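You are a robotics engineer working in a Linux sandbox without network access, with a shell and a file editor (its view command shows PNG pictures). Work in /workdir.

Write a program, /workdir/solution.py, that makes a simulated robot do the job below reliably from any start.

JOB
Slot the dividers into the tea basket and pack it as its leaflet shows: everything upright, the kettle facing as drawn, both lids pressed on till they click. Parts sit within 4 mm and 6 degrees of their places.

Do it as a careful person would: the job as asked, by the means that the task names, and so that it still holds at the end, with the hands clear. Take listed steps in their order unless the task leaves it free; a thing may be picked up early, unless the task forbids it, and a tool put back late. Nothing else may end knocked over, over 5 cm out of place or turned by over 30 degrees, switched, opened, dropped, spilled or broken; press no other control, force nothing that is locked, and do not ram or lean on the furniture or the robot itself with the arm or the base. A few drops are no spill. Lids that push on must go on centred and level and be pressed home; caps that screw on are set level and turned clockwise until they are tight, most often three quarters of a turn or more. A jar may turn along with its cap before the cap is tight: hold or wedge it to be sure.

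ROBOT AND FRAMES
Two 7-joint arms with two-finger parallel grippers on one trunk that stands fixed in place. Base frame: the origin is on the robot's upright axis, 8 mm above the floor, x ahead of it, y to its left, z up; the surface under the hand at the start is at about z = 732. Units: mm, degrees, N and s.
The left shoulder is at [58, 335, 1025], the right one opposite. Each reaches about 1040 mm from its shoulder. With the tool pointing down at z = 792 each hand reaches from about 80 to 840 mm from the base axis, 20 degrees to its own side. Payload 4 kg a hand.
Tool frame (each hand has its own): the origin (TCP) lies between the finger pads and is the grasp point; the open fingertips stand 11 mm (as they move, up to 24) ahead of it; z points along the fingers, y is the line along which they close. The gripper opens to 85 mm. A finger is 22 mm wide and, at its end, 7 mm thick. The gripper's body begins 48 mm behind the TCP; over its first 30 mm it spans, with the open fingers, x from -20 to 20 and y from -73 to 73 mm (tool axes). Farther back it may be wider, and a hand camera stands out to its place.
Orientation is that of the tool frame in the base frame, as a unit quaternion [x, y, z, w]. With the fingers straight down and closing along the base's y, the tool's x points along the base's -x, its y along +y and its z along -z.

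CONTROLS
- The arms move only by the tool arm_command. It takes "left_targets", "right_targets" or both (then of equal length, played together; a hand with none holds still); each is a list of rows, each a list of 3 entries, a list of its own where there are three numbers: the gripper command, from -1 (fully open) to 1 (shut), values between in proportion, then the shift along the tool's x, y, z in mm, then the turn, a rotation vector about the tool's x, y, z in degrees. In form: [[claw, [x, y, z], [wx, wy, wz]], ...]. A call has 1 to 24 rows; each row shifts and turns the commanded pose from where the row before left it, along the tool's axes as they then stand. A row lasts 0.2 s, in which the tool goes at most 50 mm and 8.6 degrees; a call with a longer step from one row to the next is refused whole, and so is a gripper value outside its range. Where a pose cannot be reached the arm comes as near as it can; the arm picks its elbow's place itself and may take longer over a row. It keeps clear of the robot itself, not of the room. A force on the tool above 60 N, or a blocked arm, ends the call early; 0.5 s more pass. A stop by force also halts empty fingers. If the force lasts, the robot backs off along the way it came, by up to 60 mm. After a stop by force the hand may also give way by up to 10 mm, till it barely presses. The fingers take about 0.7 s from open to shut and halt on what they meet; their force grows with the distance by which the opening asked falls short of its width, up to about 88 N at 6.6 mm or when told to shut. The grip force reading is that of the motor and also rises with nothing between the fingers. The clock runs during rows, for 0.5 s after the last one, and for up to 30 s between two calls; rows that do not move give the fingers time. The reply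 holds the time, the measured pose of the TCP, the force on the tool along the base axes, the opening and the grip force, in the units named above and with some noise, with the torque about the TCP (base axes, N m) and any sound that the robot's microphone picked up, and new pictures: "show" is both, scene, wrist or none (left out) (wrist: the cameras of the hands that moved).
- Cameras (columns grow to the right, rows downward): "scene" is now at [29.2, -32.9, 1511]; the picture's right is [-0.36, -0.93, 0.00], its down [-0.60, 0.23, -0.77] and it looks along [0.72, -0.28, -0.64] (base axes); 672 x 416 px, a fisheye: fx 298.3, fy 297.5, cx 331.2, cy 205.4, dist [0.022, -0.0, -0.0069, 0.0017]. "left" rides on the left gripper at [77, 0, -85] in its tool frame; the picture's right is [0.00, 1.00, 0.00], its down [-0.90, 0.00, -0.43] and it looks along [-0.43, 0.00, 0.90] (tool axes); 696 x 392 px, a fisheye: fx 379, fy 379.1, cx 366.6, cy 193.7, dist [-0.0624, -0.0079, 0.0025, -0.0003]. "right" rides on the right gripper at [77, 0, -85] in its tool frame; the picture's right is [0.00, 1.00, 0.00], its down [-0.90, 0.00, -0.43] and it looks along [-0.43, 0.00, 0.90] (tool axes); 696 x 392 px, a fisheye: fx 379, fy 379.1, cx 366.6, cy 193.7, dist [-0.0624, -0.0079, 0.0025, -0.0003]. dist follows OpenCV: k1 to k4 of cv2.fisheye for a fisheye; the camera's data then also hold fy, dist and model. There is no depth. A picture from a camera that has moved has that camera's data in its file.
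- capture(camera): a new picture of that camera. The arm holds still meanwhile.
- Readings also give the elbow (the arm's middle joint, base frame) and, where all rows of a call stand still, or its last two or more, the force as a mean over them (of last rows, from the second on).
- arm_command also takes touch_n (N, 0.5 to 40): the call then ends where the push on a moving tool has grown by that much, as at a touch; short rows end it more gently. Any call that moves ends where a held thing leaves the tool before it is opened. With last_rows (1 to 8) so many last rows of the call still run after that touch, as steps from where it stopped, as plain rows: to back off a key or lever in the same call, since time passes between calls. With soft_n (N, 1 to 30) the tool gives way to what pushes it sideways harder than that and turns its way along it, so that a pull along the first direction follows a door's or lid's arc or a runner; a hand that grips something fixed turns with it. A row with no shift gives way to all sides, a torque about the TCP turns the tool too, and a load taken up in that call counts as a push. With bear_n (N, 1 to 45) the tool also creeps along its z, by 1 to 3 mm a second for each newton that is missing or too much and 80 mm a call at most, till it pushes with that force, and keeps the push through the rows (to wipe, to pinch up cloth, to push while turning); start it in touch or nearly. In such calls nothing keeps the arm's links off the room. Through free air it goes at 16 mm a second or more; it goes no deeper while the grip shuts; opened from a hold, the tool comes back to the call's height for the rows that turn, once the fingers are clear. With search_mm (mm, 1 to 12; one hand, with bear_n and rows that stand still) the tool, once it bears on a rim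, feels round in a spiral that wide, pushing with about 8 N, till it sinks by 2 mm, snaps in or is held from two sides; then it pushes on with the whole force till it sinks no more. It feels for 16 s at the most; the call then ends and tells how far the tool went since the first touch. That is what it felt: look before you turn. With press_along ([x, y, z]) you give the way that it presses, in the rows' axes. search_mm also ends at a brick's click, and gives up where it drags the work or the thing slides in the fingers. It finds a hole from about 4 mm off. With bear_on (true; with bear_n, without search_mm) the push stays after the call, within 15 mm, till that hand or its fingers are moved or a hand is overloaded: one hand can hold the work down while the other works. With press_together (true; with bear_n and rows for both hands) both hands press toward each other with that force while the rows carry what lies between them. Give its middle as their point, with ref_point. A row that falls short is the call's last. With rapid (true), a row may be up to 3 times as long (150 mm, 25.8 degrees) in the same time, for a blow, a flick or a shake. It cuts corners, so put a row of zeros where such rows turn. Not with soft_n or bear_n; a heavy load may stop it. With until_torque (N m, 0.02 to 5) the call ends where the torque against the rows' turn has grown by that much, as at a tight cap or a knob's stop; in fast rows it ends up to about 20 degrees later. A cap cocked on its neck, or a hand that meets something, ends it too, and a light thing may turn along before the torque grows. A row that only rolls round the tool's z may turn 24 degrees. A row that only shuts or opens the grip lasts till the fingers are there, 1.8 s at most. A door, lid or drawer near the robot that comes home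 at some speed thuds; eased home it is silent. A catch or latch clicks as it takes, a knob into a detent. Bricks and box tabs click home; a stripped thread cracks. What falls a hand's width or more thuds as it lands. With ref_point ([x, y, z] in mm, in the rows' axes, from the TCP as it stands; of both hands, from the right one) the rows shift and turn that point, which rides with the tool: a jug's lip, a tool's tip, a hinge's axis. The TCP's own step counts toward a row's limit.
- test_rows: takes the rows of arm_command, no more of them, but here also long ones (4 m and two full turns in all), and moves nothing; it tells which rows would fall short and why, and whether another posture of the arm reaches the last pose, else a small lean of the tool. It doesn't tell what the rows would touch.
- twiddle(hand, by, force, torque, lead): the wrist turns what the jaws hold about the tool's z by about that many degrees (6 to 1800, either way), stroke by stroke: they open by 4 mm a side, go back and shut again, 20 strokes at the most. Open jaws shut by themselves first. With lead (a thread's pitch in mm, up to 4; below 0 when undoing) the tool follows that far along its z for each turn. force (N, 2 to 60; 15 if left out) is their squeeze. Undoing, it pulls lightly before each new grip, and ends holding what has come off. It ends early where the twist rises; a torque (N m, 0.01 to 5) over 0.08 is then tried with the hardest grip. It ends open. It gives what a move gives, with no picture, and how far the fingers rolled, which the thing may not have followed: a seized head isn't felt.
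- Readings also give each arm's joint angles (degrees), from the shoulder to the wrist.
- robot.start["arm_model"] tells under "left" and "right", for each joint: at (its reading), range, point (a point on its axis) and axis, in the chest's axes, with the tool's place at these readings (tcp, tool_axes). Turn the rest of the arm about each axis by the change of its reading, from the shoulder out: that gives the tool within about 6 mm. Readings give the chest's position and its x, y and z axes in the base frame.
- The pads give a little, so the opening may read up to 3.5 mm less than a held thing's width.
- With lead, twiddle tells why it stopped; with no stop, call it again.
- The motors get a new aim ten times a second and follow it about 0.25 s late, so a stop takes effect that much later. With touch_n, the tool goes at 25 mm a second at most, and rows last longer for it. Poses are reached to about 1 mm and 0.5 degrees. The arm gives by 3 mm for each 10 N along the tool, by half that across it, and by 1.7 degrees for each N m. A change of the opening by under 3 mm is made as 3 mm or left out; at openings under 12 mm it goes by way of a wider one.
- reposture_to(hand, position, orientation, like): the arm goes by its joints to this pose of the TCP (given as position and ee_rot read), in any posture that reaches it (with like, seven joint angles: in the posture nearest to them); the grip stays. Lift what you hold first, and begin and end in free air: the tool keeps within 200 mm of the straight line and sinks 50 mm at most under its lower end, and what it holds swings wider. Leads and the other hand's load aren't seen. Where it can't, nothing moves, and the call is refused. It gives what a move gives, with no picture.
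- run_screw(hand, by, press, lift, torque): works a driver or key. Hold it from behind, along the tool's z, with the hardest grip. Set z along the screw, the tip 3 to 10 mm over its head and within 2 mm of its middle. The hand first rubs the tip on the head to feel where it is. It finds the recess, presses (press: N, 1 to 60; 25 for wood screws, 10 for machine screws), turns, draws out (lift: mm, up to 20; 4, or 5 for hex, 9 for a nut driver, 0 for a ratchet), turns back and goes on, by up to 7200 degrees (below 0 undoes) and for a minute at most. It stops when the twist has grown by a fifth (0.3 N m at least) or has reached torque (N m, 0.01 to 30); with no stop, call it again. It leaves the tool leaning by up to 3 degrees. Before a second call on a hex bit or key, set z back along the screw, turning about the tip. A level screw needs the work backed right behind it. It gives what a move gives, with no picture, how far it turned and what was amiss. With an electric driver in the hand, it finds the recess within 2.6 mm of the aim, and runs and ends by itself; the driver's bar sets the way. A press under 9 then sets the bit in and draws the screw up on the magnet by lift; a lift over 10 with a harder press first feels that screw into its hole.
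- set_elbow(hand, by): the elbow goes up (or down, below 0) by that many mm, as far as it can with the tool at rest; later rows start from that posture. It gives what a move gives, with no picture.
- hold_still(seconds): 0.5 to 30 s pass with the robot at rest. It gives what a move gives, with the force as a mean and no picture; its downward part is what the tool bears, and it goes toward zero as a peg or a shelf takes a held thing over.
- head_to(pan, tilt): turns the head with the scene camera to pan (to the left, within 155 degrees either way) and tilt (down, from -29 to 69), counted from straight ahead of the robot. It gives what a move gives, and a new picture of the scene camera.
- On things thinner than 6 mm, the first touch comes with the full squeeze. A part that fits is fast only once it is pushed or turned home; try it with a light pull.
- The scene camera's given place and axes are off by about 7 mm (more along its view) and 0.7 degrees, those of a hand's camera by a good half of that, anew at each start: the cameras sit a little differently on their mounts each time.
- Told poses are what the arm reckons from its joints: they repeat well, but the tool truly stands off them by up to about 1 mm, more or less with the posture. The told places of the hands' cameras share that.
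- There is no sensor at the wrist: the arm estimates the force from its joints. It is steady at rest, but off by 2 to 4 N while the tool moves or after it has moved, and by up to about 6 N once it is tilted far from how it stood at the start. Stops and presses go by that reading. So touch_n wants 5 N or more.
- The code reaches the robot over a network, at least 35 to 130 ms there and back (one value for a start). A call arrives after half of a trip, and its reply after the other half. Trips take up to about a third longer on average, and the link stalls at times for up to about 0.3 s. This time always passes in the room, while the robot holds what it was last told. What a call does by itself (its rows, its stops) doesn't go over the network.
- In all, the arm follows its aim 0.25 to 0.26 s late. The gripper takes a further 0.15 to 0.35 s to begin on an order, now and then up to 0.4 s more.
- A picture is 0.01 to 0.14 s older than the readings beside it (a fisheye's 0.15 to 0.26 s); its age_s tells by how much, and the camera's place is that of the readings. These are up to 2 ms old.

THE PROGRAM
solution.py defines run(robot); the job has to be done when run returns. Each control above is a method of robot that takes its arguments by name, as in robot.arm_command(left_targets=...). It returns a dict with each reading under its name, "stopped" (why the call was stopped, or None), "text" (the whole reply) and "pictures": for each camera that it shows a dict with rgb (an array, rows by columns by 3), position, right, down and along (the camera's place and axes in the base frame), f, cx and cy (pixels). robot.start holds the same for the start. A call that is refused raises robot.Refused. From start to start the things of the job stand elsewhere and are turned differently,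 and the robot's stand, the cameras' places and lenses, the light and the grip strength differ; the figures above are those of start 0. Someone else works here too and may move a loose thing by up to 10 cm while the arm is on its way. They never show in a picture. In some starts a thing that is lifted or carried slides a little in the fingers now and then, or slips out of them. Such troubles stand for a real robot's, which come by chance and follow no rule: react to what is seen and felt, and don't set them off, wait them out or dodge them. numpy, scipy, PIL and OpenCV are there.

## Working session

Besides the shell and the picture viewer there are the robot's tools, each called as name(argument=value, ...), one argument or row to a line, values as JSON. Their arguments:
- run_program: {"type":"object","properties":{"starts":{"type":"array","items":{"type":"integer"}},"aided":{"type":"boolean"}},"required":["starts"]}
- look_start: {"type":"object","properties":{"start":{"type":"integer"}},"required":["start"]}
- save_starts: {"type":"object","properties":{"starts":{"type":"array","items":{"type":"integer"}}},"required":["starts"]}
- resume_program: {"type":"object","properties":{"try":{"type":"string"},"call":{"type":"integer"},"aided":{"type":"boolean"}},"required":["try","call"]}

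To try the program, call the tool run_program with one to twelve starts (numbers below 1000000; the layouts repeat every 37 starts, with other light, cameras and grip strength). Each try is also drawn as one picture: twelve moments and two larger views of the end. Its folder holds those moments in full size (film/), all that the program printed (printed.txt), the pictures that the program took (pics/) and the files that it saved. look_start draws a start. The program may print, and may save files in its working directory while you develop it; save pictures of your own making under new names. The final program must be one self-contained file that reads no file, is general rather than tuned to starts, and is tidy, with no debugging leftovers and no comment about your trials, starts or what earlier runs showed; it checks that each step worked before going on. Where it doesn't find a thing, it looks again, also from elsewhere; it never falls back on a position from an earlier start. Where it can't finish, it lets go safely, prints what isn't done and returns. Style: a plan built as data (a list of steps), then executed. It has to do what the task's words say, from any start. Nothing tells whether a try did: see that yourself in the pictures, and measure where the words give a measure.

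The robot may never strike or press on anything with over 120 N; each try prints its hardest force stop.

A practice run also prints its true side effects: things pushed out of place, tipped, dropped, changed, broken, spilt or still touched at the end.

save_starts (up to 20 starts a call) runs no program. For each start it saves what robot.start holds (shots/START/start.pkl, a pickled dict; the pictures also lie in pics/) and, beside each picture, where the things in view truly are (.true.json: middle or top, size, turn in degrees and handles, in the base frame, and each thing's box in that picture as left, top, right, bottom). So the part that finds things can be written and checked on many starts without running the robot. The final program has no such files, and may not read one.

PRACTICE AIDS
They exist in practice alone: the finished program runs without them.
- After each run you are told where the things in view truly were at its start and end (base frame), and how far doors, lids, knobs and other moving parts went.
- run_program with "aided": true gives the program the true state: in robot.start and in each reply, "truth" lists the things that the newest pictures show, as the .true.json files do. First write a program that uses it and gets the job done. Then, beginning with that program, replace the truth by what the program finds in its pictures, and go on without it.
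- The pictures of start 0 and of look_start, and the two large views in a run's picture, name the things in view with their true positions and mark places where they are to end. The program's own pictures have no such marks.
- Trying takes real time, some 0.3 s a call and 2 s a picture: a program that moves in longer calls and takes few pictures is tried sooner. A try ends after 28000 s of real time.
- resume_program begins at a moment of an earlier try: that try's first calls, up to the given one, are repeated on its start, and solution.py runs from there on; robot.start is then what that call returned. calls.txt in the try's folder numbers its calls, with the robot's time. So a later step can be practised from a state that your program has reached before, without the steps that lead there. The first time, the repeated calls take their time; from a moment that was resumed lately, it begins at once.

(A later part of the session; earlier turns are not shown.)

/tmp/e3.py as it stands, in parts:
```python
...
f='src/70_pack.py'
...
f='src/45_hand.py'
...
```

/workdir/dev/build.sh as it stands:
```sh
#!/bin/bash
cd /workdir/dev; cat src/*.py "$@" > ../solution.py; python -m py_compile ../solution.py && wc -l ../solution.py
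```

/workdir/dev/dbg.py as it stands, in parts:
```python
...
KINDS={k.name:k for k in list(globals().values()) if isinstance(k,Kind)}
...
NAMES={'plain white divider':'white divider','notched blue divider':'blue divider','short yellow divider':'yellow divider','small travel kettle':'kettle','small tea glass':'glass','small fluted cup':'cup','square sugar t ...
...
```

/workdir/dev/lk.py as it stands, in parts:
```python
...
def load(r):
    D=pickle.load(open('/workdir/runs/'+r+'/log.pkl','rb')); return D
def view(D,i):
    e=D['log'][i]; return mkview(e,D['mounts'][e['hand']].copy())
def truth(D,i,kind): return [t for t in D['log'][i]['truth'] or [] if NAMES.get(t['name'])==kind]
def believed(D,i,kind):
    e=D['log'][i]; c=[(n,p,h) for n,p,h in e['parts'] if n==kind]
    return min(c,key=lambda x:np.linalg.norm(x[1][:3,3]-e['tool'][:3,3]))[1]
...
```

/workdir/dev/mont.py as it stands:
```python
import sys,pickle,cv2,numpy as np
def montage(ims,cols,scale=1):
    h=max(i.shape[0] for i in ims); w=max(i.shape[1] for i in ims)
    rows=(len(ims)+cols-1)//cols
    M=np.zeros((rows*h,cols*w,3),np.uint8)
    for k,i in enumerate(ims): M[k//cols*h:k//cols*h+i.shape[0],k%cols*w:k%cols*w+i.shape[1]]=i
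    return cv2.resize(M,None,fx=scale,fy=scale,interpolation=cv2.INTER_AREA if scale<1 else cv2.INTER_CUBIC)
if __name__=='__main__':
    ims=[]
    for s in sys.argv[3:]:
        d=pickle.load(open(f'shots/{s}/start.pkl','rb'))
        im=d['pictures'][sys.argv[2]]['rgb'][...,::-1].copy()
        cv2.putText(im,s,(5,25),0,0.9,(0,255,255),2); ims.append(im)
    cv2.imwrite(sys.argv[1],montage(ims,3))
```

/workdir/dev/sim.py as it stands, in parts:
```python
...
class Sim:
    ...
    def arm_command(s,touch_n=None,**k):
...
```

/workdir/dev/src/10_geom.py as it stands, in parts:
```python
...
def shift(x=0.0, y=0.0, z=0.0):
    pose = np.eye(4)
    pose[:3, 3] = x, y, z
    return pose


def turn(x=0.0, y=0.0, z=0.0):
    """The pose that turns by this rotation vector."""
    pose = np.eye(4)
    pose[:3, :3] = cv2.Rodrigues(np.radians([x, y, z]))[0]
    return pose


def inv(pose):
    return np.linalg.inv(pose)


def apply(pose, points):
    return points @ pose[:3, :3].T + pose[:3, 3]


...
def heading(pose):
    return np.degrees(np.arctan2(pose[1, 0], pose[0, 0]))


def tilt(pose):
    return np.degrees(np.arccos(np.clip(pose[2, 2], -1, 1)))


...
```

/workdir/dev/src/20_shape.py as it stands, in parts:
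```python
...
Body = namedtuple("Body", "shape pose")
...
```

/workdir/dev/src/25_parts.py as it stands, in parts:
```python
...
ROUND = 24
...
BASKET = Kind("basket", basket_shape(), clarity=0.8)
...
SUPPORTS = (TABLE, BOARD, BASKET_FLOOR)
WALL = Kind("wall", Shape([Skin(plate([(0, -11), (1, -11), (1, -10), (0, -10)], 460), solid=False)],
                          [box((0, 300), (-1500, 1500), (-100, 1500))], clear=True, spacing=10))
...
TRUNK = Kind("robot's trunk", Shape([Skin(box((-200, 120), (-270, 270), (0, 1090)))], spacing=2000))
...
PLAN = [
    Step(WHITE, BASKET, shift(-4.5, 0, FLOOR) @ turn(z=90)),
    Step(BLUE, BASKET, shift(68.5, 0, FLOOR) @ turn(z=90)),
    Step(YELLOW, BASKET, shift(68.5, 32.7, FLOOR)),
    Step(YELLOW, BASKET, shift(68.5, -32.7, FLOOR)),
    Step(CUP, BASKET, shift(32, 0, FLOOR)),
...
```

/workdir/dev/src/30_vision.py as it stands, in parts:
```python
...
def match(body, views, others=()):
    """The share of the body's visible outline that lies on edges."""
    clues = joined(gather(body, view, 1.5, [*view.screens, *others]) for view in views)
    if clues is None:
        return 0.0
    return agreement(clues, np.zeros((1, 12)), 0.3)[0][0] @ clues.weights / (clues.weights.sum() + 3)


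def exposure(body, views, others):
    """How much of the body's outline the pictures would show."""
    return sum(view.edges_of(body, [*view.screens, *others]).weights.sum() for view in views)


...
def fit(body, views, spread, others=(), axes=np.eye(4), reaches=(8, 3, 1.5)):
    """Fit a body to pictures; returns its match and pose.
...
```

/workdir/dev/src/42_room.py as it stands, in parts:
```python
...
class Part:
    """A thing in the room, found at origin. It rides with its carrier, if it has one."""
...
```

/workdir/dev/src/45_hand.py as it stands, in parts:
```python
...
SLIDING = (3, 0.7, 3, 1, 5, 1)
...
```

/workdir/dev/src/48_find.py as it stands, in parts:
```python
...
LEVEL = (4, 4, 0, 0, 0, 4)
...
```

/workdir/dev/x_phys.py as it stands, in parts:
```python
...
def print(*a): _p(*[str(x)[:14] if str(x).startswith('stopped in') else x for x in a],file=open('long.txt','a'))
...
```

View /workdir/v/a.png

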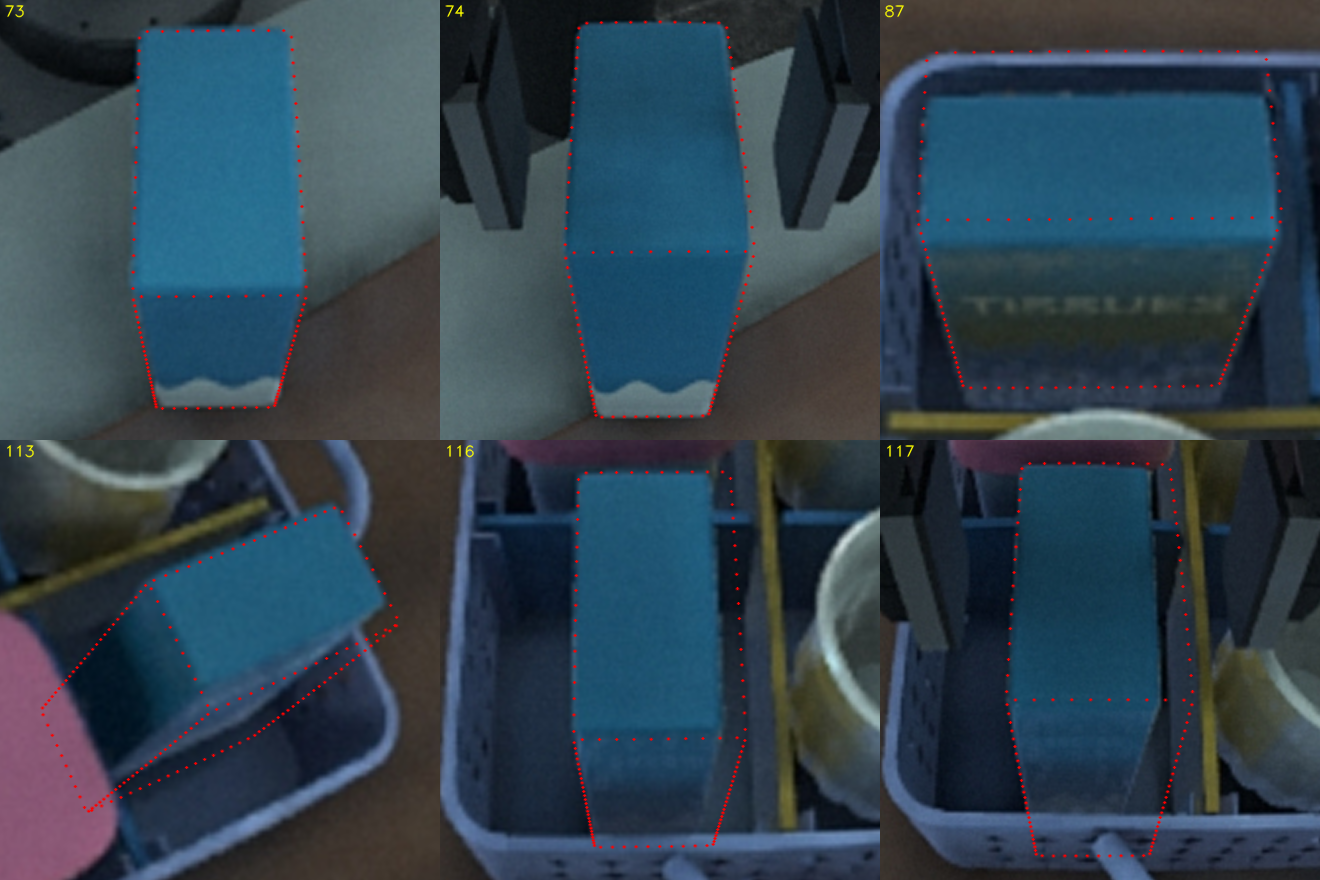

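```bash
cd /workdir/dev; for r in 018_start0 018_start3 018_start5 018_start8 018_start15 018_start27 017_start2; do echo -n "$r "; grep "^c[0-9]*    gap" ../runs/$r/long.txt | awk '{printf "%s/%s ",$3,$5}'; echo; done
cat > x_grip.py <<'E'


def run(robot):
    def g(w,n=2):
        c=1-w/42.5; r=robot.arm_command(right_targets=[[c,[0,0,0],[0,0,0]]]); a=(r['right_finger_gap'],r['right_finger_force'],r.get('heard'))
        if n: r=robot.arm_command(right_targets=[[c,[0,0,0],[0,0,0]]]*n)
        return '%s>%s/%s,%s/%s%s'%(w,*a[:2],r['right_finger_gap'],r['right_finger_force'],a[2] or r.get('heard') or '')
    print(*[g(w) for w in (44,40,44,40.5,44,41,36,35,34,33,32,36)])
    for w in (30,29,28.5,28,28,27.5,27.5,27,27,26.5,26.5,26,26,25.5,25.5,25,24.5):
        g(36,0); print(g(w),end=' ')
E
./build.sh x_grip.py
```

```text
018_start0 3.0/82 3.0/82 3.0/82 3.0/82 55.1/34 54.0/24 54.4/23 55.1/33 48.8/22 55.9/34 49.2/7 54.8/25 55.5/34 53.6/16 5.2/86 19.6/51 
018_start3 2.7/75 2.7/75 2.7/76 2.7/74 53.8/18 54.2/21 48.8/17 56.2/26 51.5/12 51.5/12 27.7/13 55.8/21 51.5/26 54.2/18 55.4/22 5.1/80 19.1/39 
018_start5 2.7/38 2.7/40 2.7/39 2.7/38 55.6/22 55.2/17 48.1/17 48.1/17 48.7/16 56.1/21 27.5/12 55.2/17 51.2/16 51.2/17 54.0/17 5.2/42 19.5/26 
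018_start8 2.9/19 2.9/20 2.9/19 2.9/18 54.7/19 55.6/18 48.8/18 56.3/18 28.1/5 44.5/19 52.0/18 53.6/18 50.8/18 51.7/19 54.7/17 5.6/24 19.3/18 
018_start15 2.9/81 2.9/81 2.9/81 2.9/81 54.9/33 53.6/25 48.9/33 55.9/47 50.7/18 49.9/6 27.3/20 55.1/33 50.4/31 50.7/33 55.1/45 5.2/85 19.2/68 
018_start27 2.8/88 2.8/88 2.8/88 2.8/88 54.0/21 54.3/22 48.7/23 56.0/26 51.5/13 51.5/14 27.7/15 54.9/23 55.2/26 5.6/92 19.6/45 
017_start2 2.9/32 2.9/33 2.9/32 2.9/33 54.7/18 55.4/18 49.0/18 56.2/18 27.7/10 55.4/18 54.7/17 5.8/37 19.1/23 
1789 ../solution.py
```

resume_program(
  try="018_start0",
  call=434,
)

```text
start 0: the program ran to its end; ended at 736 s after 75 calls; force stops 0; side effects: tea tissues broken; picture: runs/019_start0/film.png
truly, at the start (base frame, mm): purple tea basket middle [635.0, -23.0, 770.0], turned -80.0 degrees; short yellow divider middle [525.0, 392.0, 769.0], turned 10.0 degrees; notched blue divider middle [531.0, 359.0, 769.0], turned 10.0 degrees; short yellow divider middle [537.0, 325.0, 769.0], turned 10.0 degrees; plain white divider middle [543.0, 292.0, 769.0], turned 10.0 degrees; small travel kettle middle [615.0, 221.0, 802.0], turned -80.0 degrees; small tea glass middle [746.0, -266.0, 784.0], turned 166.0 degrees; small fluted cup middle [683.0, -523.0, 758.0], turned 6.0 degrees; small tea glass middle [769.0, -349.0, 784.0], turned 100.0 degrees; small fluted cup middle [660.0, -334.0, 775.0], turned -99.0 degrees; square sugar tub middle [532.0, -462.0, 771.0], turned -42.0 degrees; blue tissue pack middle [434.0, -132.0, 777.0], turned -21.0 degrees; black kettle lid middle [413.0, 195.0, 757.0], turned 100.0 degrees; pink tub lid middle [478.0, -321.0, 745.0], turned -162.0 degrees; wooden packing board middle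 [598.0, -14.0, 736.0], turned -80.0 degrees; divider stand middle [534.0, 342.0, 750.0], turned -80.0 degrees
truly, at the end (base frame, mm): purple tea basket middle [634.0, -22.0, 770.0], turned -80.0 degrees; short yellow divider middle [679.0, -84.0, 767.0], turned 100.0 degrees; notched blue divider middle [647.0, -89.0, 767.0], turned -170.0 degrees; short yellow divider middle [614.0, -95.0, 767.0], turned 100.0 degrees; plain white divider middle [634.0, -18.0, 767.0], turned 10.0 degrees; small travel kettle middle [615.0, 221.0, 802.0], turned -80.0 degrees; small tea glass middle [746.0, -266.0, 784.0], turned 166.0 degrees; small fluted cup middle [653.0, -125.0, 779.0], turned 32.0 degrees; small tea glass middle [769.0, -349.0, 784.0], turned 100.0 degrees; small fluted cup middle [639.0, -53.0, 779.0], turned -101.0 degrees; square sugar tub middle [576.0, -65.0, 775.0], turned -78.0 degrees; blue tissue pack middle [433.0, -132.0, 777.0], turned -21.0 degrees; black kettle lid middle [413.0, 195.0, 757.0], turned 100.0 degrees; pink tub lid middle [576.0, -65.0, 804.0], turned -169.0 degrees; wooden packing board middle [598.0, -14.0, 736.0], turned -80.0 degrees; divider stand middle [534.0, 342.0, 750.0], turned -80.0 degrees
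44>44.0/0.0,44.0/0.2 40>40.0/0.1,40.0/0.1 44>44.0/0.4,44.0/0.1 40.5>40.0/0.4,40.0/0.1 44>44.0/0.0,44.0/0.1 41>41.1/0.0,41.1/0.0 36>35.9/0.4,35.9/0.1 35>35.9/0.1,35.9/0.1 34>33.3/0.1,32.9/0.1 33>33.3/0.4,33.3/0.1 32>33.3/0.0,33.3/0.8 36>35.9/0.0,35.9/0.4
30>30.0/0.1,30.0/0.0 29>29.2/0.0,28.9/0.3 28.5>29.2/0.1,28.9/0.2 28>28.1/0.6,28.1/0.1 28>28.1/0.5,28.1/0.0 27.5>28.1/0.0,28.1/0.0 27.5>28.1/0.2,28.1/0.0 27>27.8/3.1,27.8/3.1 27>27.8/1.6,27.8/2.1 26.5>27.8/4.6,27.8/4.7 26.5>27.4/6.7,27.4/6.8 26>27.4/7.4,27.4/7.4 26>26.6/7.3,26.6/6.9 25.5>26.6/7.1,26.6/7.1 25.5>26.6/7.7,26.6/7.5 25>23.7/25.3,25.2/0.0crack 24.5>24.1/0.5,24.1/0.1
```

```bash
cd /workdir/dev; export OMP_NUM_THREADS=1; (python -u sim.py -v 36 2>&1 | tail -18 | cut -c1-200 > o1.txt) & python -u sim.py -v 8 2>&1 | tail -7 | cut -c1-250 > o2.txt; wait; cat o1.txt o2.txt; grep -h -B2 -A1 "pressed" ../runs/018_start{8,5,27}/long.txt | cut -c1-130
```

```text
sugar tub right 4.1 (552.0 34.0 812.3 y28.0 t180.0) (654.3 -34.7 816.3 y-2.0 t180.0)
there is no way to move the pink lid
part (519.3 -388.0 735.5 y-94.0 t3.0) goal (654.3 -34.7 800.4 y178.0 t0.0) ['(370.0 335.0 1070.0 y-110.0 t180.0)', '(370.0 -335.0 1070.0 y110.0 t180.0)']
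[-0.  0. 22.] 0 take [inf inf] inf leave [3.53 2.72] 2.3
[-3.  0. 22.] 15 take [inf inf] inf leave [3.49 3.49] 2.7
[ 3.  0. 22.] 15 take [inf inf] inf leave [3.18 3.25] 2.7
[-5.  0. 21.] 30 take [inf inf] inf leave [4.59 4.77] 3.0
[ 5.  0. 21.] 30 take [inf inf] inf leave [4.59 4.77] 3.0
[-0.  0. 25.] 0 take [inf inf] inf leave [3.39 2.54] 2.1
[-3.  0. 25.] 15 take [inf inf] inf leave [3.17 3.17] 2.3
[ 3.  0. 25.] 15 take [inf inf] inf leave [2.86 2.92] 2.3
[-5.  0. 24.] 30 take [inf inf] inf leave [4.06 4.25] 2.5
[ 5.  0. 24.] 30 take [inf inf] inf leave [4.06 4.25] 2.5
[-0.  0. 27.] 0 take [inf inf] inf leave [3.3 2.4] 1.9
[-3.  0. 27.] 15 take [inf inf] inf leave [2.99 2.99] 2.1
[ 3.  0. 27.] 15 take [inf inf] inf leave [2.67 2.73] 2.1
[-5.  0. 26.] 30 take [inf inf] inf leave [3.8  3.99] 2.3
[ 5.  0. 26.] 30 take [inf inf] inf leave [3.8  3.99] 2.3
pink lid right 6.7 (398.0 -342.0 776.0 y-63.0 t180.0) (479.4 10.4 832.4 y5.0 t180.0)
basket (542.0 48.0 751.0 y-85.0 t0.0) wall (557.9 -532.7 751.0 y-85.0 t0.0) ['(370.0 395.0 1070.0 y-110.0 t180.0)', '(370.0 -335.0 1070.0 y110.0 t180.0)']
right (398.0 -342.0 836.0 y-63.0 t180.0) [ 25.  26.  36. 125. -26.  36. -33.] margin [16.27] -> (479.4 10.4 862.4 y5.0 t180.0) [(np.float64(0.3), array([ 39.,  41.,  -0.,  82.,   0.,  57., -34.])), (np.float64(0.6), array([ 29.,  42., -17.,  81.,  14
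  4 ['tissue pack 12<13'] 16.0 133.0
  4 ['tissue pack 9<13'] 16.0 132.0
  6 ['tissue pack 10<13'] 16.0 131.0
  4 ['basket 7<18', 'yellow divider 15<18', 'sugar tub 7<15', 'tissue pack 1<13'] 16.0 136.0
c346    down sugar tub [0.3 0.2 2.1] F [-1. -0.  1.]
c350    ! None snap
c351    pressed True [-1.  1.  3.]
c356    refit pink lid [60] True m0.58 d0.7/0.4 (-0.7 0.2 52.4 y0.4 t0.0)
--
c640    refit basket [104] True m0.75 d0.2/0.0 
c640    down kettle [-0.2 -0.3 -0.5] F [ 2. -1.  0.]
c641    pressed True [ 3. -1.  0.]
c646    refit kettle lid [105] True m0.47 d1.5/0.4 (1.5 -0.4 114.0 y-0.4 t0.0)
--
c414    refit basket [71] True m0.72 d0.5/0.0 
c414    down sugar tub [-0.   0.5  1.2] F [ 1. -0.  2.]
c422    pressed False [ 2. -2.  2.]
c427    refit pink lid [72] True m0.49 d1.1/0.2 (-0.9 -0.5 52.4 y0.2 t0.0)
c429    slide stop [ 0.2 -0.1 21.3] [ 1. -1.  2.]
c441    ! None snap
c442    pressed True [ 3. -1.  4.]
c443    ! stopped in row 2 (right hand): the held thing left the tool; the commanded pose is now the measured one None
--
c683    down kettle [ 0.6 -0.2  0.6] F [-1. -1.  7.]
c689    ! None snap
c690    pressed True [-1. -0.  8.]
c695    refit kettle lid [111] True m0.39 d1.8/0.4 (1.1 -1.4 114.0 y-90.4 t0.0)
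--
c322    down sugar tub [0.4 0.2 0.8] F [-2. -1.  6.]
c335    ! stopped in row 1 (right hand): the arm was blocked; the commanded pose is now the measured one snap
c335    pressed True [-2. -2.  2.]
c340    refit pink lid [56] True m0.75 d1.9/0.1 (1.8 0.5 52.4 y-89.9 t0.0)
--
c559    down kettle [0. 0. 1.] F [0. 1. 1.]
c568    ! None snap
c569    pressed True [-0.  2.  2.]
c574    refit kettle lid [91] True m0.42 d0.8/0.4 (-0.8 0.1 114.0 y-120.4 t0.0)
```

```bash
cd /workdir/dev; export OMP_NUM_THREADS=1; cat > chk.py <<'E'
"""chk.py RUNPREFIX: final errors (mm, basket frame) from the last truths of aided runs"""
from lk import *
for d in sorted(glob.glob('/workdir/runs/%s*'%sys.argv[1]),key=lambda d:int(d.split('start')[1])):
    D=load(os.path.basename(d)); T=max([e['truth'] or [] for e in D['log'][-3:]][::-1],key=len)
    b=[t for t in T if 'purple' in t['name']]
    if not b: print(d,'no basket'); continue
    own=[p for n,p,h in D['parts'] if n=='basket'][0]; B=shift(*b[0]['centre'][:2],own[2,3])@turn(z=heading(own)); out=['basket %s %.1f'%((own[:2,3]-B[:2,3]).round(1),(heading(own)-b[0]['yaw']+180)%360-180)]
    at={BASKET:B}
    for s in PLAN:
        g=at[s.on]@s.place; at[s.kind]=g; m=apply(g,s.kind.shape.middle); c=[t for t in T if NAMES.get(t['name'])==s.kind.name]
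        if not c: out.append(s.kind.name+'?'); continue
        t=min(c,key=lambda t:np.linalg.norm(t['centre']-m)); e=(t['centre']-m)@B[:3,:3]; per=360/s.kind.symmetry
        y=0 if s.kind.symmetry==ROUND else (t['yaw']-heading(g)+per/2)%per-per/2
        if np.linalg.norm(e)>1.9 or abs(y)>2 or t['tilt']>1: out.append('%s %s y%.0f t%d'%(s.kind.name,e.round(1),y,t['tilt']))
    print(os.path.basename(d),'; '.join(out))
E
python chk.py 018; python chk.py 017_start2; grep -h SLID ../runs/018_start{3,5,8,15,27}/long.txt | grep -v "gap 2[78]\|gap 51.5" | cut -c1-120; grep -B8 -A12 "glass is not" ../runs/018_start5/long.txt | cut -c1-170
```

```text
018_start0 basket [0.2 0.6] 0.2; tissue pack [ 1.2  6.8 -0.1] y-0 t0; glass [-1.5  2.1  0.7] y0 t0; glass [-1.3  2.1  0.7] y0 t0
018_start3 basket [-0.1 -0.1] -0.1; kettle [ 2.  -0.   0.5] y1 t0; kettle lid [ 1.4  1.4 -0.6] y0 t0
018_start5 basket [-0.4 -0.2] 0.1; cup [ 2.2  0.7 -0.9] y0 t0; sugar tub [-2.8  1.5 -0.4] y-0 t0; pink lid [-2.8  1.5  0.4] y-0 t0
018_start8 basket [0.1 0.3] 0.4; cup [-1.9  0.2 -0.8] y0 t0; kettle lid [ 1.4  2.3 -1. ] y0 t0
018_start15 basket [-0.1 -0.9] 0.2; tissue pack [ 2.5 -0.2 -0.7] y-0 t0
018_start27 basket [-0.3 -1.3] 0.2; sugar tub [-3.  -3.2  0.5] y-0 t0; pink lid [-3.  -3.2  1.3] y-0 t0; kettle [-2.  -0.9  0.9] y-0 t0
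017_start2 basket [1.  0.3] 0.4; sugar tub [-1.   1.7 -0.9] y1 t0; pink lid [-1.   1.7 -0.2] y1 t0; glass [-1.5  2.3 -0.6] y0 t0
c355    look 61 load m0.51 gap 56.2 grip 26 SLID [-0.8 -0.1  0.1] [ 0.5 -1.6 -0.7]
c555    look 91 load m0.23 gap 54.2 grip 18 SLID [ 5.8 -1.  -3. ] [ 0.9  4.4 -0.1]
c610    look 100 load m0.56 gap 5.1 grip 79 SLID [0.7 1.4 0.1] [-0.4  0.7  0. ]
c314    look 55 load m0.67 gap 48.1 grip 16 SLID [0.1 0.3 1.6] [ 0.3 -0.5  0.5]
c382    look 66 load m0.54 gap 48.7 grip 17 SLID [-0.8 -0.   0.2] [-0.  -0.  -0.3]
c526    look 85 load m0.44 gap 51.2 grip 16 SLID [-4.1 -0.7 -0.6] [ 0.   0.3 -0.5]
c559    look 90 load m0.65 gap 51.2 grip 17 SLID [-0.6  0.1  0.5] [-0.1  0.3  0.1]
c611    look 99 load m0.41 gap 54.0 grip 17 SLID [-1.3  0.2 -0.5] [-0.3 -0.4  0. ]
c645    look 104 load m0.63 gap 5.2 grip 43 SLID [0.  1.6 1.5] [-0.7  0.1  0.4]
c677    look 109 load m0.42 gap 19.5 grip 26 SLID [-1.2  0.5  1. ] [-1.2 -0.1  0.3]
c222    look 39 load m0.39 gap 54.7 grip 18 SLID [-0.5 -0.5 -0.4] [0.1 0.2 0. ]
c307    look 53 load m0.67 gap 48.8 grip 18 SLID [-0.9 -0.2  0.4] [-0.1  0.3 -0.4]
c340    look 58 load m0.47 gap 56.3 grip 18 SLID [ 0.2  0.1 -1.3] [0.8 1.3 1. ]
c411    look 68 load m0.49 gap 44.5 grip 18 SLID [-3.1 -0.3  1.7] [-0.2  2.3 -0.7]
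c442    look 73 load m0.55 gap 52.0 grip 18 SLID [1.1 0.1 1.3] [-0.3  0.8 -0.3]
c507    look 83 load m0.48 gap 50.8 grip 18 SLID [-3.7  0.1  0.5] [-0.   2.5 -0.4]
c541    look 88 load m0.61 gap 51.7 grip 18 SLID [-1.7 -0.5  4.7] [ 0.3 -0.7 -0.2]
c604    look 98 load m0.60 gap 5.6 grip 23 SLID [ 0.6 -2.1  1.8] [ 0.9  0.4 -0.9]
c285    look 48 load m0.56 gap 53.6 grip 25 SLID [ 0.9  0.5 -0.9] [-0.5  0.9 -0. ]
c381    look 62 load m0.75 gap 50.7 grip 19 SLID [-0.7 -0.1  1.2] [0.2 0.2 0.4]
c416    look 67 load m0.72 gap 49.9 grip 7 SLID [-2.3 -0.3  2.9] [ 0.1 -0.7 -0. ]
c513    look 82 load m0.56 gap 50.4 grip 31 SLID [-0.9  1.2  2.8] [-0.  -1.3  1. ]
c548    look 87 load m0.68 gap 50.7 grip 33 SLID [-0.9 -0.4 -1.2] [-0.   0.2 -0. ]
c643    look 102 load m0.51 gap 19.2 grip 68 SLID [ 0.6 -0.6 -0. ] [0.5 0.8 0.1]
c322    look 55 load m0.70 gap 56.0 grip 27 SLID [-0.6  0.3  0.2] [-0.2 -6.7 -0.1]
c458    look 74 load m0.47 gap 54.9 grip 24 SLID [-0.3  0.3 -0.7] [-0.2  0.   0.2]
c523    look 84 load m0.47 gap 5.6 grip 93 SLID [-1.7  1.1 -2.3] [-1.  -0.5  0.6]
c559    look 90 load m0.65 gap 51.2 grip 17 SLID [-0.6  0.1  0.5] [-0.1  0.3  0.1]
c563    slide stop [-0.2  0.5  3.1] [2. 2. 1.]
c565    look 91 load m0.53 gap 51.2 grip 17
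c565    down board [-0.1  0.7 -0.9] F [2. 2. 1.]
c570    refit glass [92] True m0.58 d0.7/0.2 (379.4 99.8 -0.0 y-15.2 t0.0)
c570 STEP glass t1264
c570  pick right cost 5.4 (782.8 -320.5 741.0 y-91.3 t0.0) tool (780.5 -321.8 822.9 y28.7 t165.0) -> (719.3 -68.7 826.9 y59.3 t165.0)
c576    refit glass [93] False m0.03 d0.0/0.0 (379.4 99.8 -0.0 y-15.2 t0.0)
c576 TROUBLE pick the glass is not where it was
c576 RECOVER
c592    refit basket [94, 95, 96] True m0.63 d1.3/0.4 
c592    refit glass [94, 95, 96] True m0.38 d0.6/0.3 (32.4 66.9 4.0 y-0.3 t0.0)
c592    refit cup [94, 95, 96] True m0.64 d0.7/0.0 (33.4 1.6 4.0 y0.3 t0.0)
c592    refit cup [94, 95, 96] True m0.79 d0.3/0.0 (104.6 -0.4 4.0 y60.2 t0.0)
c592    refit glass [94, 95, 96] False m0.02 d0.0/0.0 (379.4 99.8 -0.0 y-15.2 t0.0)
c592    seek glass 38 1.16 0.00 0.00 0.12
c592   add glass (777.1 -269.4 741.0 y-75.4 t0.0)
c592 STEP glass t1292
c592  pick right cost 5.4 (777.1 -269.4 741.0 y-75.4 t0.0) tool (774.8 -270.7 822.9 y29.6 t165.0) -> (718.7 -68.6 826.9 y59.6 t165.0)
c596    refit glass [97] True m0.44 d0.1/0.5 
c606    gap 54.0 grip 17
```

```bash
cd /workdir/dev; export OMP_NUM_THREADS=1; cat > trk.py <<'E'
"""trk.py RUN KIND i0 i1: truth and belief of the middle in the (true) basket frame"""
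from lk import *
D=load(sys.argv[1]); kind=sys.argv[2]; k=KINDS[kind]
for i in range(int(sys.argv[3]),min(int(sys.argv[4]),len(D['log']))):
    e=D['log'][i]; own=[p for n,p,h in e['parts'] if n=='basket'][0]; b=truth(D,i,'basket'); p=believed(D,i,kind); c=apply(p,k.shape.middle)
    t=min(truth(D,i,kind),key=lambda t:np.linalg.norm(t['centre']-c),default=None)
    if b and t:
        B=shift(*b[0]['centre'][:2],own[2,3])@turn(z=heading(own))
        print(i,'c%d'%e['call'],e['hand'][0],'gap',e['gap'],'lean %.0f'%(180-tilt(e['tool'])),'basket err',(own-B)[:2,3].round(1),'true',apply(inv(B),np.array(t['centre'])).round(1),t['tilt'],'believed',apply(inv(own),c).round(1))
E
python trk.py 018_start27 "sugar tub" 49 58;  python trk.py 018_start27 "sugar tub" 92 99; python trk.py 018_start5 "sugar tub" 65 74; python trk.py 018_start0 glass 90 98; grep -A24 "STEP sugar" ../runs/018_start27/long.txt | cut -c1-170; python lk.py 018_start27 "pink lid" 52 53 54 55 56
```

```text
49 c283 l gap 48.7 lean 15 basket err [ 0.1 -0.3] true [ 31.8 -66.4  94.9] 0 believed [ 31.8 -65.8  94. ]
50 c289 l gap 48.7 lean 15 basket err [ 0.8 -1.9] true [ 29.6 -67.7  34.9] 0 believed [ 31.4 -66.5  34.5]
51 c294 l gap 85.1 lean 15 basket err [ 0.5 -0.4] true [ 29.2 -67.8  34.9] 0 believed [ 32.  -65.6  34.4]
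52 c300 r gap 85.1 lean 15 basket err [ 0.5 -0.4] true [ 29.2 -67.8  34.9] 0 believed [ 29.7 -67.   34.3]
53 c308 r gap 76.4 lean 15 basket err [ 0.5 -0.4] true [ 29.2 -67.8  34.9] 0 believed [ 29.7 -67.   34.3]
54 c316 r gap 56.0 lean 15 basket err [ 0.5 -0.4] true [ 29.2 -67.8  34.9] 0 believed [ 29.7 -67.   34.3]
55 c322 r gap 56.0 lean 15 basket err [ 0.4 -0.5] true [ 29.3 -67.8  34.9] 0 believed [ 29.7 -67.   34.3]
56 c340 r gap 85.1 lean 15 basket err [-0.6 -0.6] true [ 29.  -68.8  34.9] 0 believed [ 29.7 -67.   34.3]
57 c346 r gap 85.1 lean 0 basket err [-0.6 -0.6] true [ 29.  -68.8  34.9] 0 believed [ 29.7 -67.   34.3]
92 c577 l gap 85.1 lean 4 basket err [-0.5 -0.9] true [ 29.1 -68.8  34.9] 0 believed [ 29.7 -67.   34.3]
93 c580 l gap 85.1 lean 14 basket err [-0.5 -0.9] true [ 29.1 -68.8  34.9] 0 believed [ 29.7 -67.   34.3]
94 c583 l gap 85.1 lean 15 basket err [-0.5 -0.9] true [ 29.1 -68.8  34.9] 0 believed [ 29.7 -67.   34.3]
65 c376 r gap 48.7 lean 0 basket err [-0.1  0. ] true [ 33.2 -65.   94. ] 0 believed [ 33.1 -65.2  94. ]
66 c382 r gap 48.7 lean 0 basket err [-0.8  0.5] true [ 30.8 -65.6  34. ] 0 believed [ 30.6 -65.3  33.7]
67 c387 r gap 84.8 lean 0 basket err [-1.2  0.1] true [ 29.9 -65.3  34. ] 0 believed [ 32.  -65.6  34.3]
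68 c393 r gap 84.8 lean 0 basket err [-1.2  0.1] true [ 29.9 -65.3  34. ] 0 believed [ 30.1 -64.2  34.3]
69 c401 r gap 76.0 lean 0 basket err [-1.2  0.1] true [ 29.9 -65.3  34. ] 0 believed [ 30.1 -64.2  34.3]
70 c408 r gap 56.1 lean 0 basket err [-1.2  0.1] true [ 29.9 -65.3  34. ] 0 believed [ 30.1 -64.2  34.3]
71 c414 r gap 56.1 lean 0 basket err [-0.9  0.5] true [ 30.1 -64.4  34. ] 0 believed [ 30.1 -64.2  34.3]
72 c427 r gap 85.3 lean 0 basket err [-1.2  0.1] true [ 30.1 -64.4  34. ] 0 believed [ 30.1 -64.2  34.3]
73 c449 r gap 84.8 lean 0 basket err [-1.2  0.1] true [ 29.1 -64.1  34. ] 0 believed [ 30.1 -64.2  34.3]
90 c535 r gap 54.8 lean 15 basket err [-0.3  0.2] true [ 31.2  65.5 115.7] 1 believed [ 31.8  65.6 116. ]
91 c541 r gap 54.8 lean 15 basket err [0.5 0.1] true [30.6 67.6 46.7] 0 believed [31.3 66.8 46.2]
92 c546 r gap 85.1 lean 15 basket err [0.3 0.2] true [30.6 67.6 46.7] 0 believed [32.  65.6 46. ]
93 c552 r gap 85.1 lean 15 basket err [0.3 0.2] true [345.9  74.3  42.7] 0 believed [346.7  73.8  42. ]
94 c560 r gap 75.1 lean 15 basket err [0.3 0.2] true [345.9  74.3  42.7] 0 believed [347.   73.8  42. ]
95 c568 r gap 55.5 lean 15 basket err [0.3 0.2] true [105.4  65.2 116.7] 0 believed [106.   64.  117.1]
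96 c574 r gap 55.5 lean 15 basket err [-2.   0.8] true [103.4  64.4  46.7] 0 believed [104.9  66.1  46.8]
97 c579 r gap 85.1 lean 15 basket err [-2.3 -2.9] true [104.   63.5  46.7] 0 believed [105.   65.6  46. ]
c261 STEP sugar tub t724
c261  pick left cost 10.3 (448.8 -67.5 742.1 y2.8 t0.0) tool (445.8 -67.7 810.1 y2.8 t165.0) -> (712.4 56.8 814.1 y16.1 t165.0)
c268    refit sugar tub [47] True m0.82 d0.3/0.5 
c278    gap 48.7 grip 23
c283    look 49 load m0.45 gap 48.7 grip 23
c283    refit basket [49] True m0.57 d1.8/0.2 
c289    look 50 load m0.47 gap 48.7 grip 23
c289    refit basket [50] True m0.53 d1.5/0.3 
c289    down basket [ 1.5 -2.1  0.1] F [-0.  2.  4.]
c294    refit sugar tub [51] True m0.84 d2.7/0.4 (29.7 -67.0 4.0 y-90.4 t0.0)
c294 STEP pink lid t769
c294  pick right cost 10.1 (542.8 -232.9 742.1 y17.7 t0.0) tool (543.6 -235.3 768.8 y107.7 t165.0) -> (715.1 55.1 825.2 y15.8 t165.0)
c300    refit pink lid [52] True m0.76 d0.6/0.4 
c311    gap 56.0 grip 26
c316    look 54 load m0.45 gap 56.0 grip 27
c316    refit basket [54] True m0.60 d0.2/0.1 
c322    look 55 load m0.70 gap 56.0 grip 27 SLID [-0.6  0.3  0.2] [-0.2 -6.7 -0.1]
c322    refit basket [55] True m0.56 d0.1/0.0 
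c322    down sugar tub [0.4 0.2 0.8] F [-2. -1.  6.]
c335    ! stopped in row 1 (right hand): the arm was blocked; the commanded pose is now the measured one snap
c335    pressed True [-2. -2.  2.]
c340    refit pink lid [56] True m0.75 d1.9/0.1 (1.8 0.5 52.4 y-89.9 t0.0)
c340 STEP tissue pack t843
c340  pick right cost 3.1 (384.5 84.1 746.0 y-91.8 t90.0) tool (340.5 85.5 761.8 y178.2 t180.0) -> (466.0 -11.0 771.8 y-75.9 t180.0)
c346    refit tissue pack [57] True m0.63 d0.0/0.1 
52 (542.8 -232.9 742.1 y17.7 t0.0) [ 542.8 -232.9  748.3] ([543.0, -232.0, 750.0], -162.0, 0)
53 (542.7 -232.3 742.1 y18.1 t0.0) [ 542.7 -232.3  748.3] ([543.0, -232.0, 750.0], -162.0, 0)
54 (718.1 55.1 828.1 y-74.4 t0.3) [718.1  55.1 834.3] ([718.0, 55.0, 836.0], 105.0, 0)
55 (717.9 55.8 799.3 y-73.9 t6.6) [718.6  55.9 805.5] ([719.0, 56.0, 807.0], 106.0, 0)
56 (717.6 55.6 798.5 y-74.3 t0.0) [717.6  55.6 804.7] ([720.0, 56.0, 806.0], 106.0, 0)
```

View /workdir/v/a.png

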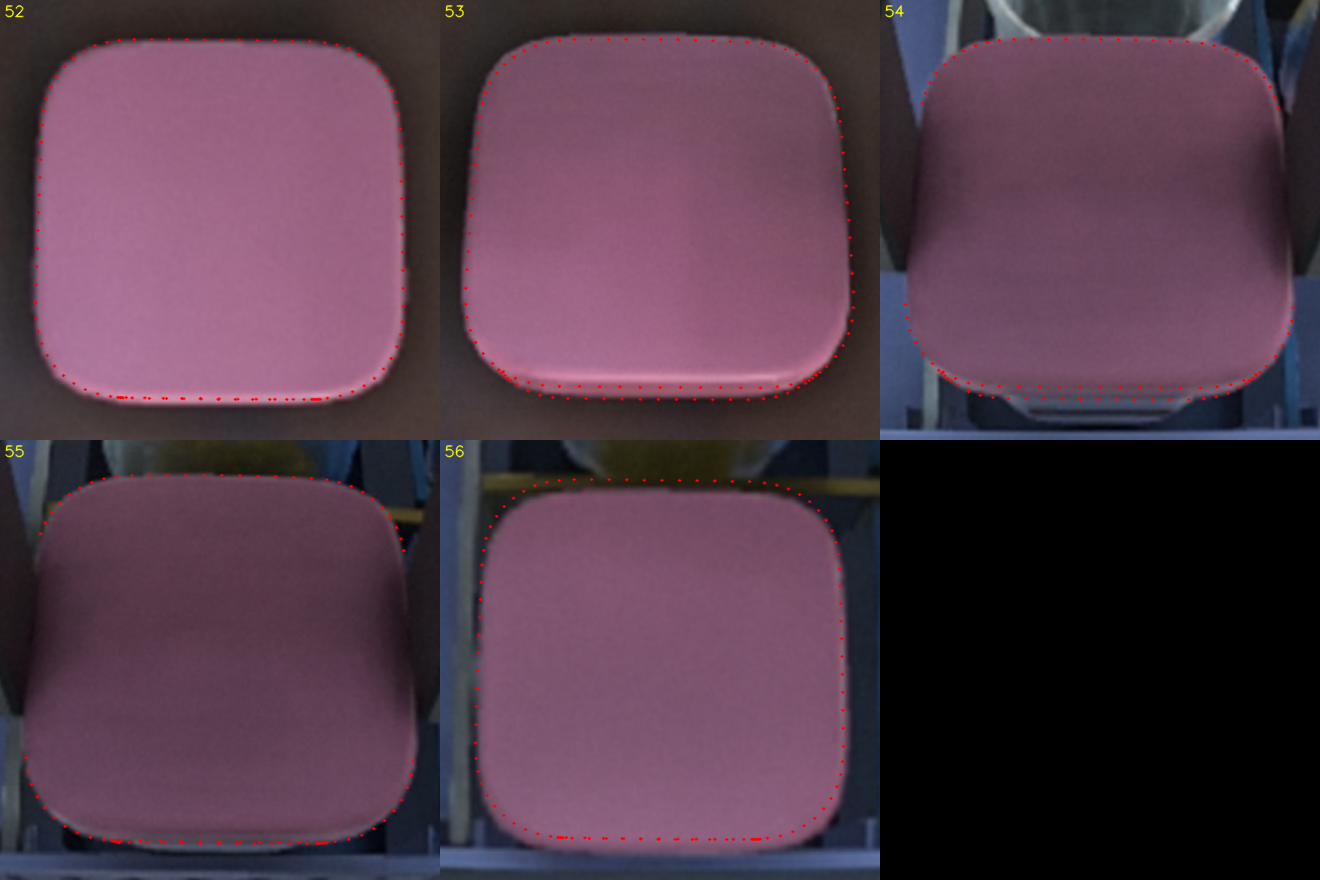

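```bash
cd /workdir/dev; export OMP_NUM_THREADS=1; cat > ev.py <<'E'
"""ev.py RUN..: prior/local/wide fits of basket and load vs truth -> ev_<run>.pkl"""
from lk import *
for r in sys.argv[1:]:
    D=load(r); R=[]
    for i,e in enumerate(D['log']):
        if i<14: continue
        parts=[(Part(KINDS[n],p),h) for n,p,h in e['parts']]; held=[p for p,h in parts if h]
        rest=[p for p,h in parts if not h and p.kind not in(*SUPPORTS,WALL,TRUNK)]; b=[p for p in rest if p.kind is BASKET][0]
        near=(np.abs((inv(b.pose)@e['tool'])[:2,3])<(170,130)).all()
        if not(near or held): continue
        v=view(D,i)
        def err(k,pose):
            c=apply(pose,k.shape.middle); t=min(truth(D,i,k.name),key=lambda t:np.linalg.norm(t['centre']-c),default=None)
            return (c-t['centre'],t['tilt']) if t else (np.full(3,np.nan),0)
        if held:
            l=held[0]; prev=D['log'][i-1]; ph=[p for n,p,h in prev['parts'] if h]
            p0=e['tool']@inv(prev['tool'])@(ph[0] if ph else believed(D,i-1,l.kind.name)); B=Body(l.shape,p0)
            F=[(match(B,[v]),p0),fit(B,[v],(1,.7,1,.5,.7,.7),axes=e['tool'],reaches=(2,1.5)),fit(B,[v],SLIDING,axes=e['tool'])]
            R.append(('load',r,i,l.kind.name,bool(ph),[(s,*err(l.kind,p),tilt(p)) for s,p in F],exposure(B,[v],[])))
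            v.screens.append(l)
        if near:
            o=[p for p in rest if p is not b]
            F=[(match(b,[v],o),b.pose),fit(b,[v],(1,1,0,0,0,.5),o,reaches=(2,1.5)),fit(b,[v],LEVEL,o)]
            R.append(('basket',r,i,held[0].kind.name if held else '',e['gap'],[(s,*err(BASKET,p),heading(p)) for s,p in F],exposure(b,[v],o)))
    pickle.dump(R,open('/tmp/ev_%s.pkl'%r,'wb'))
E
python ev.py 018_start3 018_start5 018_start8 017_start2 & python ev.py 018_start0 018_start15 018_start27; wait; cat > ev2.py <<'E'
from dbg import *
R=[x for f in sorted(glob.glob('/tmp/ev_*.pkl')) for x in pickle.load(open(f,'rb'))]
for w in('basket','load'):
    X=[x for x in R if x[0]==w]; E=np.array([[np.linalg.norm(f[1][:2]) for f in x[5]] for x in X]); print(w,len(X),'median',np.nanmedian(E,0),'p95',np.nanpercentile(E,95,0))
    for x,e in zip(X,E):
        if np.nanmax(np.r_[e,0])>2.2: print(' ',x[1][9:],x[2],x[3][:8],x[4],'x%d'%x[6],'m',*['%.2f'%f[0] for f in x[5]],'e',e.round(1),*(('tilt',x[5][0][2],[round(f[3]) for f in x[5]]) if w=='load' else ()))
E
python ev2.py
```

```text
basket 348 median [0.63 0.64 0.64] p95 [1.5  1.52 1.39]
  0 96 glass 55.5 x123 m 0.39 0.71 0.71 e [2.2 3.1 3.7]
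  0 97  85.1 x205 m 0.31 0.34 0.70 e [3.7 4.3 0.4]
  0 98  85.1 x139 m 0.20 0.41 0.67 e [3.7 2.  0.2]
  0 99  75.1 x96 m 0.31 0.38 0.56 e [3.7 2.8 0.4]
  0 100 glass 53.6 x139 m 0.29 0.38 0.68 e [3.7 4.6 0.3]
  15 39  85.3 x94 m 0.77 0.79 0.79 e [1.  1.7 2.4]
  27 20 white di 2.8 x279 m 0.20 0.53 0.62 e [1.5 2.6 1.5]
  27 24 blue div 2.8 x242 m 0.44 0.54 0.51 e [1.5 2.3 0.3]
  27 39 cup 54.0 x131 m 0.55 0.61 0.71 e [1.3 2.5 0.9]
  27 50 sugar tu 48.7 x208 m 0.47 0.54 0.51 e [2.1 3.2 0.7]
  27 51  85.1 x176 m 0.58 0.62 0.66 e [0.7 0.3 2.8]
  27 70 tissue p 27.7 x60 m 0.42 0.60 0.61 e [1.8 3.  3.4]
  27 71  85.1 x124 m 0.42 0.59 0.60 e [3.4 1.8 1.7]
  27 74 glass 54.9 x184 m 0.35 0.65 0.65 e [3.4 0.8 0.8]
load 224 median [0.73 0.76 0.82] p95 [2.26 2.43 4.04]
  2 20 white di True x79 m 0.53 0.58 0.63 e [0.3 0.5 3.8] tilt 0 [0, 0, 1]
  2 64 tissue p True x82 m 0.31 0.60 0.61 e [0.9 2.7 2.8] tilt 0 [0, 1, 1]
  2 69 glass True x202 m 0.36 0.40 0.40 e [1.3 1.  7.2] tilt 0 [0, 0, 6]
  2 78 kettle False x247 m 0.34 0.59 0.61 e [2.5 1.6 1.5] tilt 1 [0, 1, 1]
  0 26 white di True x64 m 0.59 0.65 0.65 e [0.5 1.4 2.5] tilt 0 [0, 1, 1]
  0 31 blue div True x66 m 0.49 0.55 0.60 e [1.5 1.8 3. ] tilt 0 [0, 1, 1]
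  0 35 yellow d False x53 m 0.62 0.65 0.73 e [0.7 0.9 2.5] tilt 0 [1, 1, 1]
  0 40 yellow d False x48 m 0.64 0.65 0.70 e [1.4 1.6 2.3] tilt 0 [0, 0, 2]
  0 85 tissue p False x89 m 0.24 0.28 0.60 e [1.  1.8 5. ] tilt 1 [1, 1, 1]
  0 86 tissue p True x74 m 0.41 0.43 0.43 e [6.  5.9 5.9] tilt 0 [0, 0, 0]
  0 105 kettle False x225 m 0.36 0.59 0.59 e [2.3 1.5 1.5] tilt 0 [1, 0, 0]
  15 63 tissue p True x120 m 0.58 0.66 0.66 e [2.7 2.7 2.7] tilt 90 [90, 90, 90]
  15 73 tissue p True x73 m 0.27 0.49 0.49 e [2.  2.3 3.8] tilt 0 [0, 1, 3]
  15 83 glass True x82 m 0.45 0.53 0.57 e [1.3 1.4 3. ] tilt 85 [85, 84, 85]
  15 97 kettle False x234 m 0.38 0.61 0.61 e [2.2 1.7 1.8] tilt 0 [0, 0, 0]
  27 34 yellow d False x49 m 0.54 0.59 0.65 e [1.  1.9 2.3] tilt 1 [1, 1, 1]
  3 30 blue div False x67 m 0.45 0.56 0.58 e [0.6 0.4 2.7] tilt 0 [0, 1, 8]
  3 31 blue div True x66 m 0.34 0.56 0.56 e [0.4 1.  2.9] tilt 0 [0, 1, 3]
  3 76 tissue p True x79 m 0.37 0.41 0.45 e [0.4 0.7 4.6] tilt 0 [0, 0, 7]
  3 81 glass True x198 m 0.29 0.33 0.29 e [0.5 0.4 2.9] tilt 0 [0, 0, 2]
  3 85 glass False x71 m 0.39 0.57 0.65 e [0.9 0.5 7.2] tilt 2 [0, 1, 1]
  3 86 glass True x73 m 0.57 0.66 0.64 e [7.3 7.6 9.2] tilt 3 [0, 1, 4]
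  3 90 glass False x186 m 0.10 0.12 0.22 e [6.9 6.4 9.8] tilt 7 [0, 1, 1]
  3 91 glass True x186 m 0.09 0.16 0.23 e [7.1 8.5 4.6] tilt 7 [0, 0, 5]
  5 26 white di True x61 m 0.65 0.64 0.64 e [0.1 0.5 3.6] tilt 0 [0, 0, 0]
  5 81 glass True x166 m 0.35 0.49 0.52 e [0.9 0.7 4.1] tilt 0 [0, 0, 4]
  5 85 glass False x91 m 0.19 0.44 0.44 e [0.2 1.2 3.9] tilt 85 [85, 84, 85]
  5 86 glass True x91 m 0.39 0.49 0.47 e [3.8 3.7 2.2] tilt 85 [85, 85, 80]
  5 104 kettle False x226 m 0.32 0.62 0.62 e [2.2 1.  1.1] tilt 0 [0, 0, 1]
  8 24 blue div False x68 m 0.54 0.59 0.64 e [0.5 1.2 2.3] tilt 0 [0, 0, 8]
  8 68 glass False x52 m 0.15 0.46 0.45 e [3.2 3.7 3.6] tilt 87 [85, 86, 85]
  8 69 glass True x52 m 0.34 0.35 0.35 e [5.9 5.9 6. ] tilt 85 [85, 85, 85]
  8 79 glass True x181 m 0.23 0.35 0.35 e [0.5 0.8 2.3] tilt 0 [0, 0, 2]
  8 83 glass False x92 m 0.29 0.44 0.47 e [1.7 2.4 5. ] tilt 87 [85, 86, 88]
  8 84 glass True x95 m 0.46 0.49 0.49 e [5.1 5.3 5.3] tilt 85 [85, 85, 85]
  8 88 glass False x65 m 0.39 0.58 0.61 e [0.4 0.7 2.6] tilt 1 [0, 1, 2]
  8 89 glass True x63 m 0.51 0.54 0.65 e [4.1 3.3 1. ] tilt 0 [0, 0, 1]
```

```bash
cd /workdir/dev; export OMP_NUM_THREADS=1; python lk.py 018_start3 glass 85 86 88 89 90 91; grep -B3 -A8 "look 90" ../runs/018_start3/long.txt | cut -c1-170
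```

```text
85 (528.6 -377.0 779.4 y-41.5 t1.5) [ 528.  -376.1  821.4] ([527.0, -369.0, 823.0], 113.0, 2)
86 (526.1 -368.2 752.1 y-41.1 t0.2) [ 525.9 -368.2  794.1] ([525.0, -361.0, 796.0], 114.0, 3)
88 (527.9 -371.6 752.5 y-41.2 t0.0) [ 527.9 -371.6  794.5] ([524.0, -359.0, 795.0], 114.0, 0)
89 (516.4 -369.2 745.9 y-42.1 t6.7) [ 518.7 -364.9  787.6] ([524.0, -359.0, 795.0], 114.0, 0)
90 (647.0 -130.6 826.3 y-38.7 t0.5) [ 646.9 -130.9  868.3] ([651.0, -125.0, 876.0], 117.0, 7)
91 (651.4 -126.8 756.5 y-38.6 t4.6) [ 649.  -129.2  798.4] ([651.0, -125.0, 804.0], 117.0, 7)
c527  pick right cost 1.8 (527.9 -371.6 752.5 y-41.2 t0.0) tool (527.9 -371.7 834.7 y33.8 t180.0) -> (646.9 -131.2 838.7 y36.0 t180.0)
c533    refit glass [88] True m0.38 d13.6/6.8 (383.0 50.5 -6.7 y59.2 t6.7)
c544    gap 54.2 grip 18
c549    look 90 load m0.11 gap 54.2 grip 18
c549    refit basket [90] True m0.64 d0.3/0.1 
c555    look 91 load m0.23 gap 54.2 grip 18 SLID [ 5.8 -1.  -3. ] [ 0.9  4.4 -0.1]
c555    refit basket [91] True m0.52 d0.1/0.0 
c555    down basket [4.3 4.5 0. ] F [ 1.  1. -1.]
c560    refit glass [92] True m0.37 d6.7/1.6 (98.9 68.5 4.0 y61.6 t0.0)
c560 STEP glass t1313
c560  pick right cost 2.7 (650.9 -125.8 756.5 y-37.3 t0.0) tool (650.9 -125.8 838.7 y37.7 t180.0) -> (647.1 -131.4 838.7 y36.1 t180.0)
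c564    refit glass [93] True m0.39 d0.2/0.3 (98.8 68.6 4.0 y61.8 t0.0)
```

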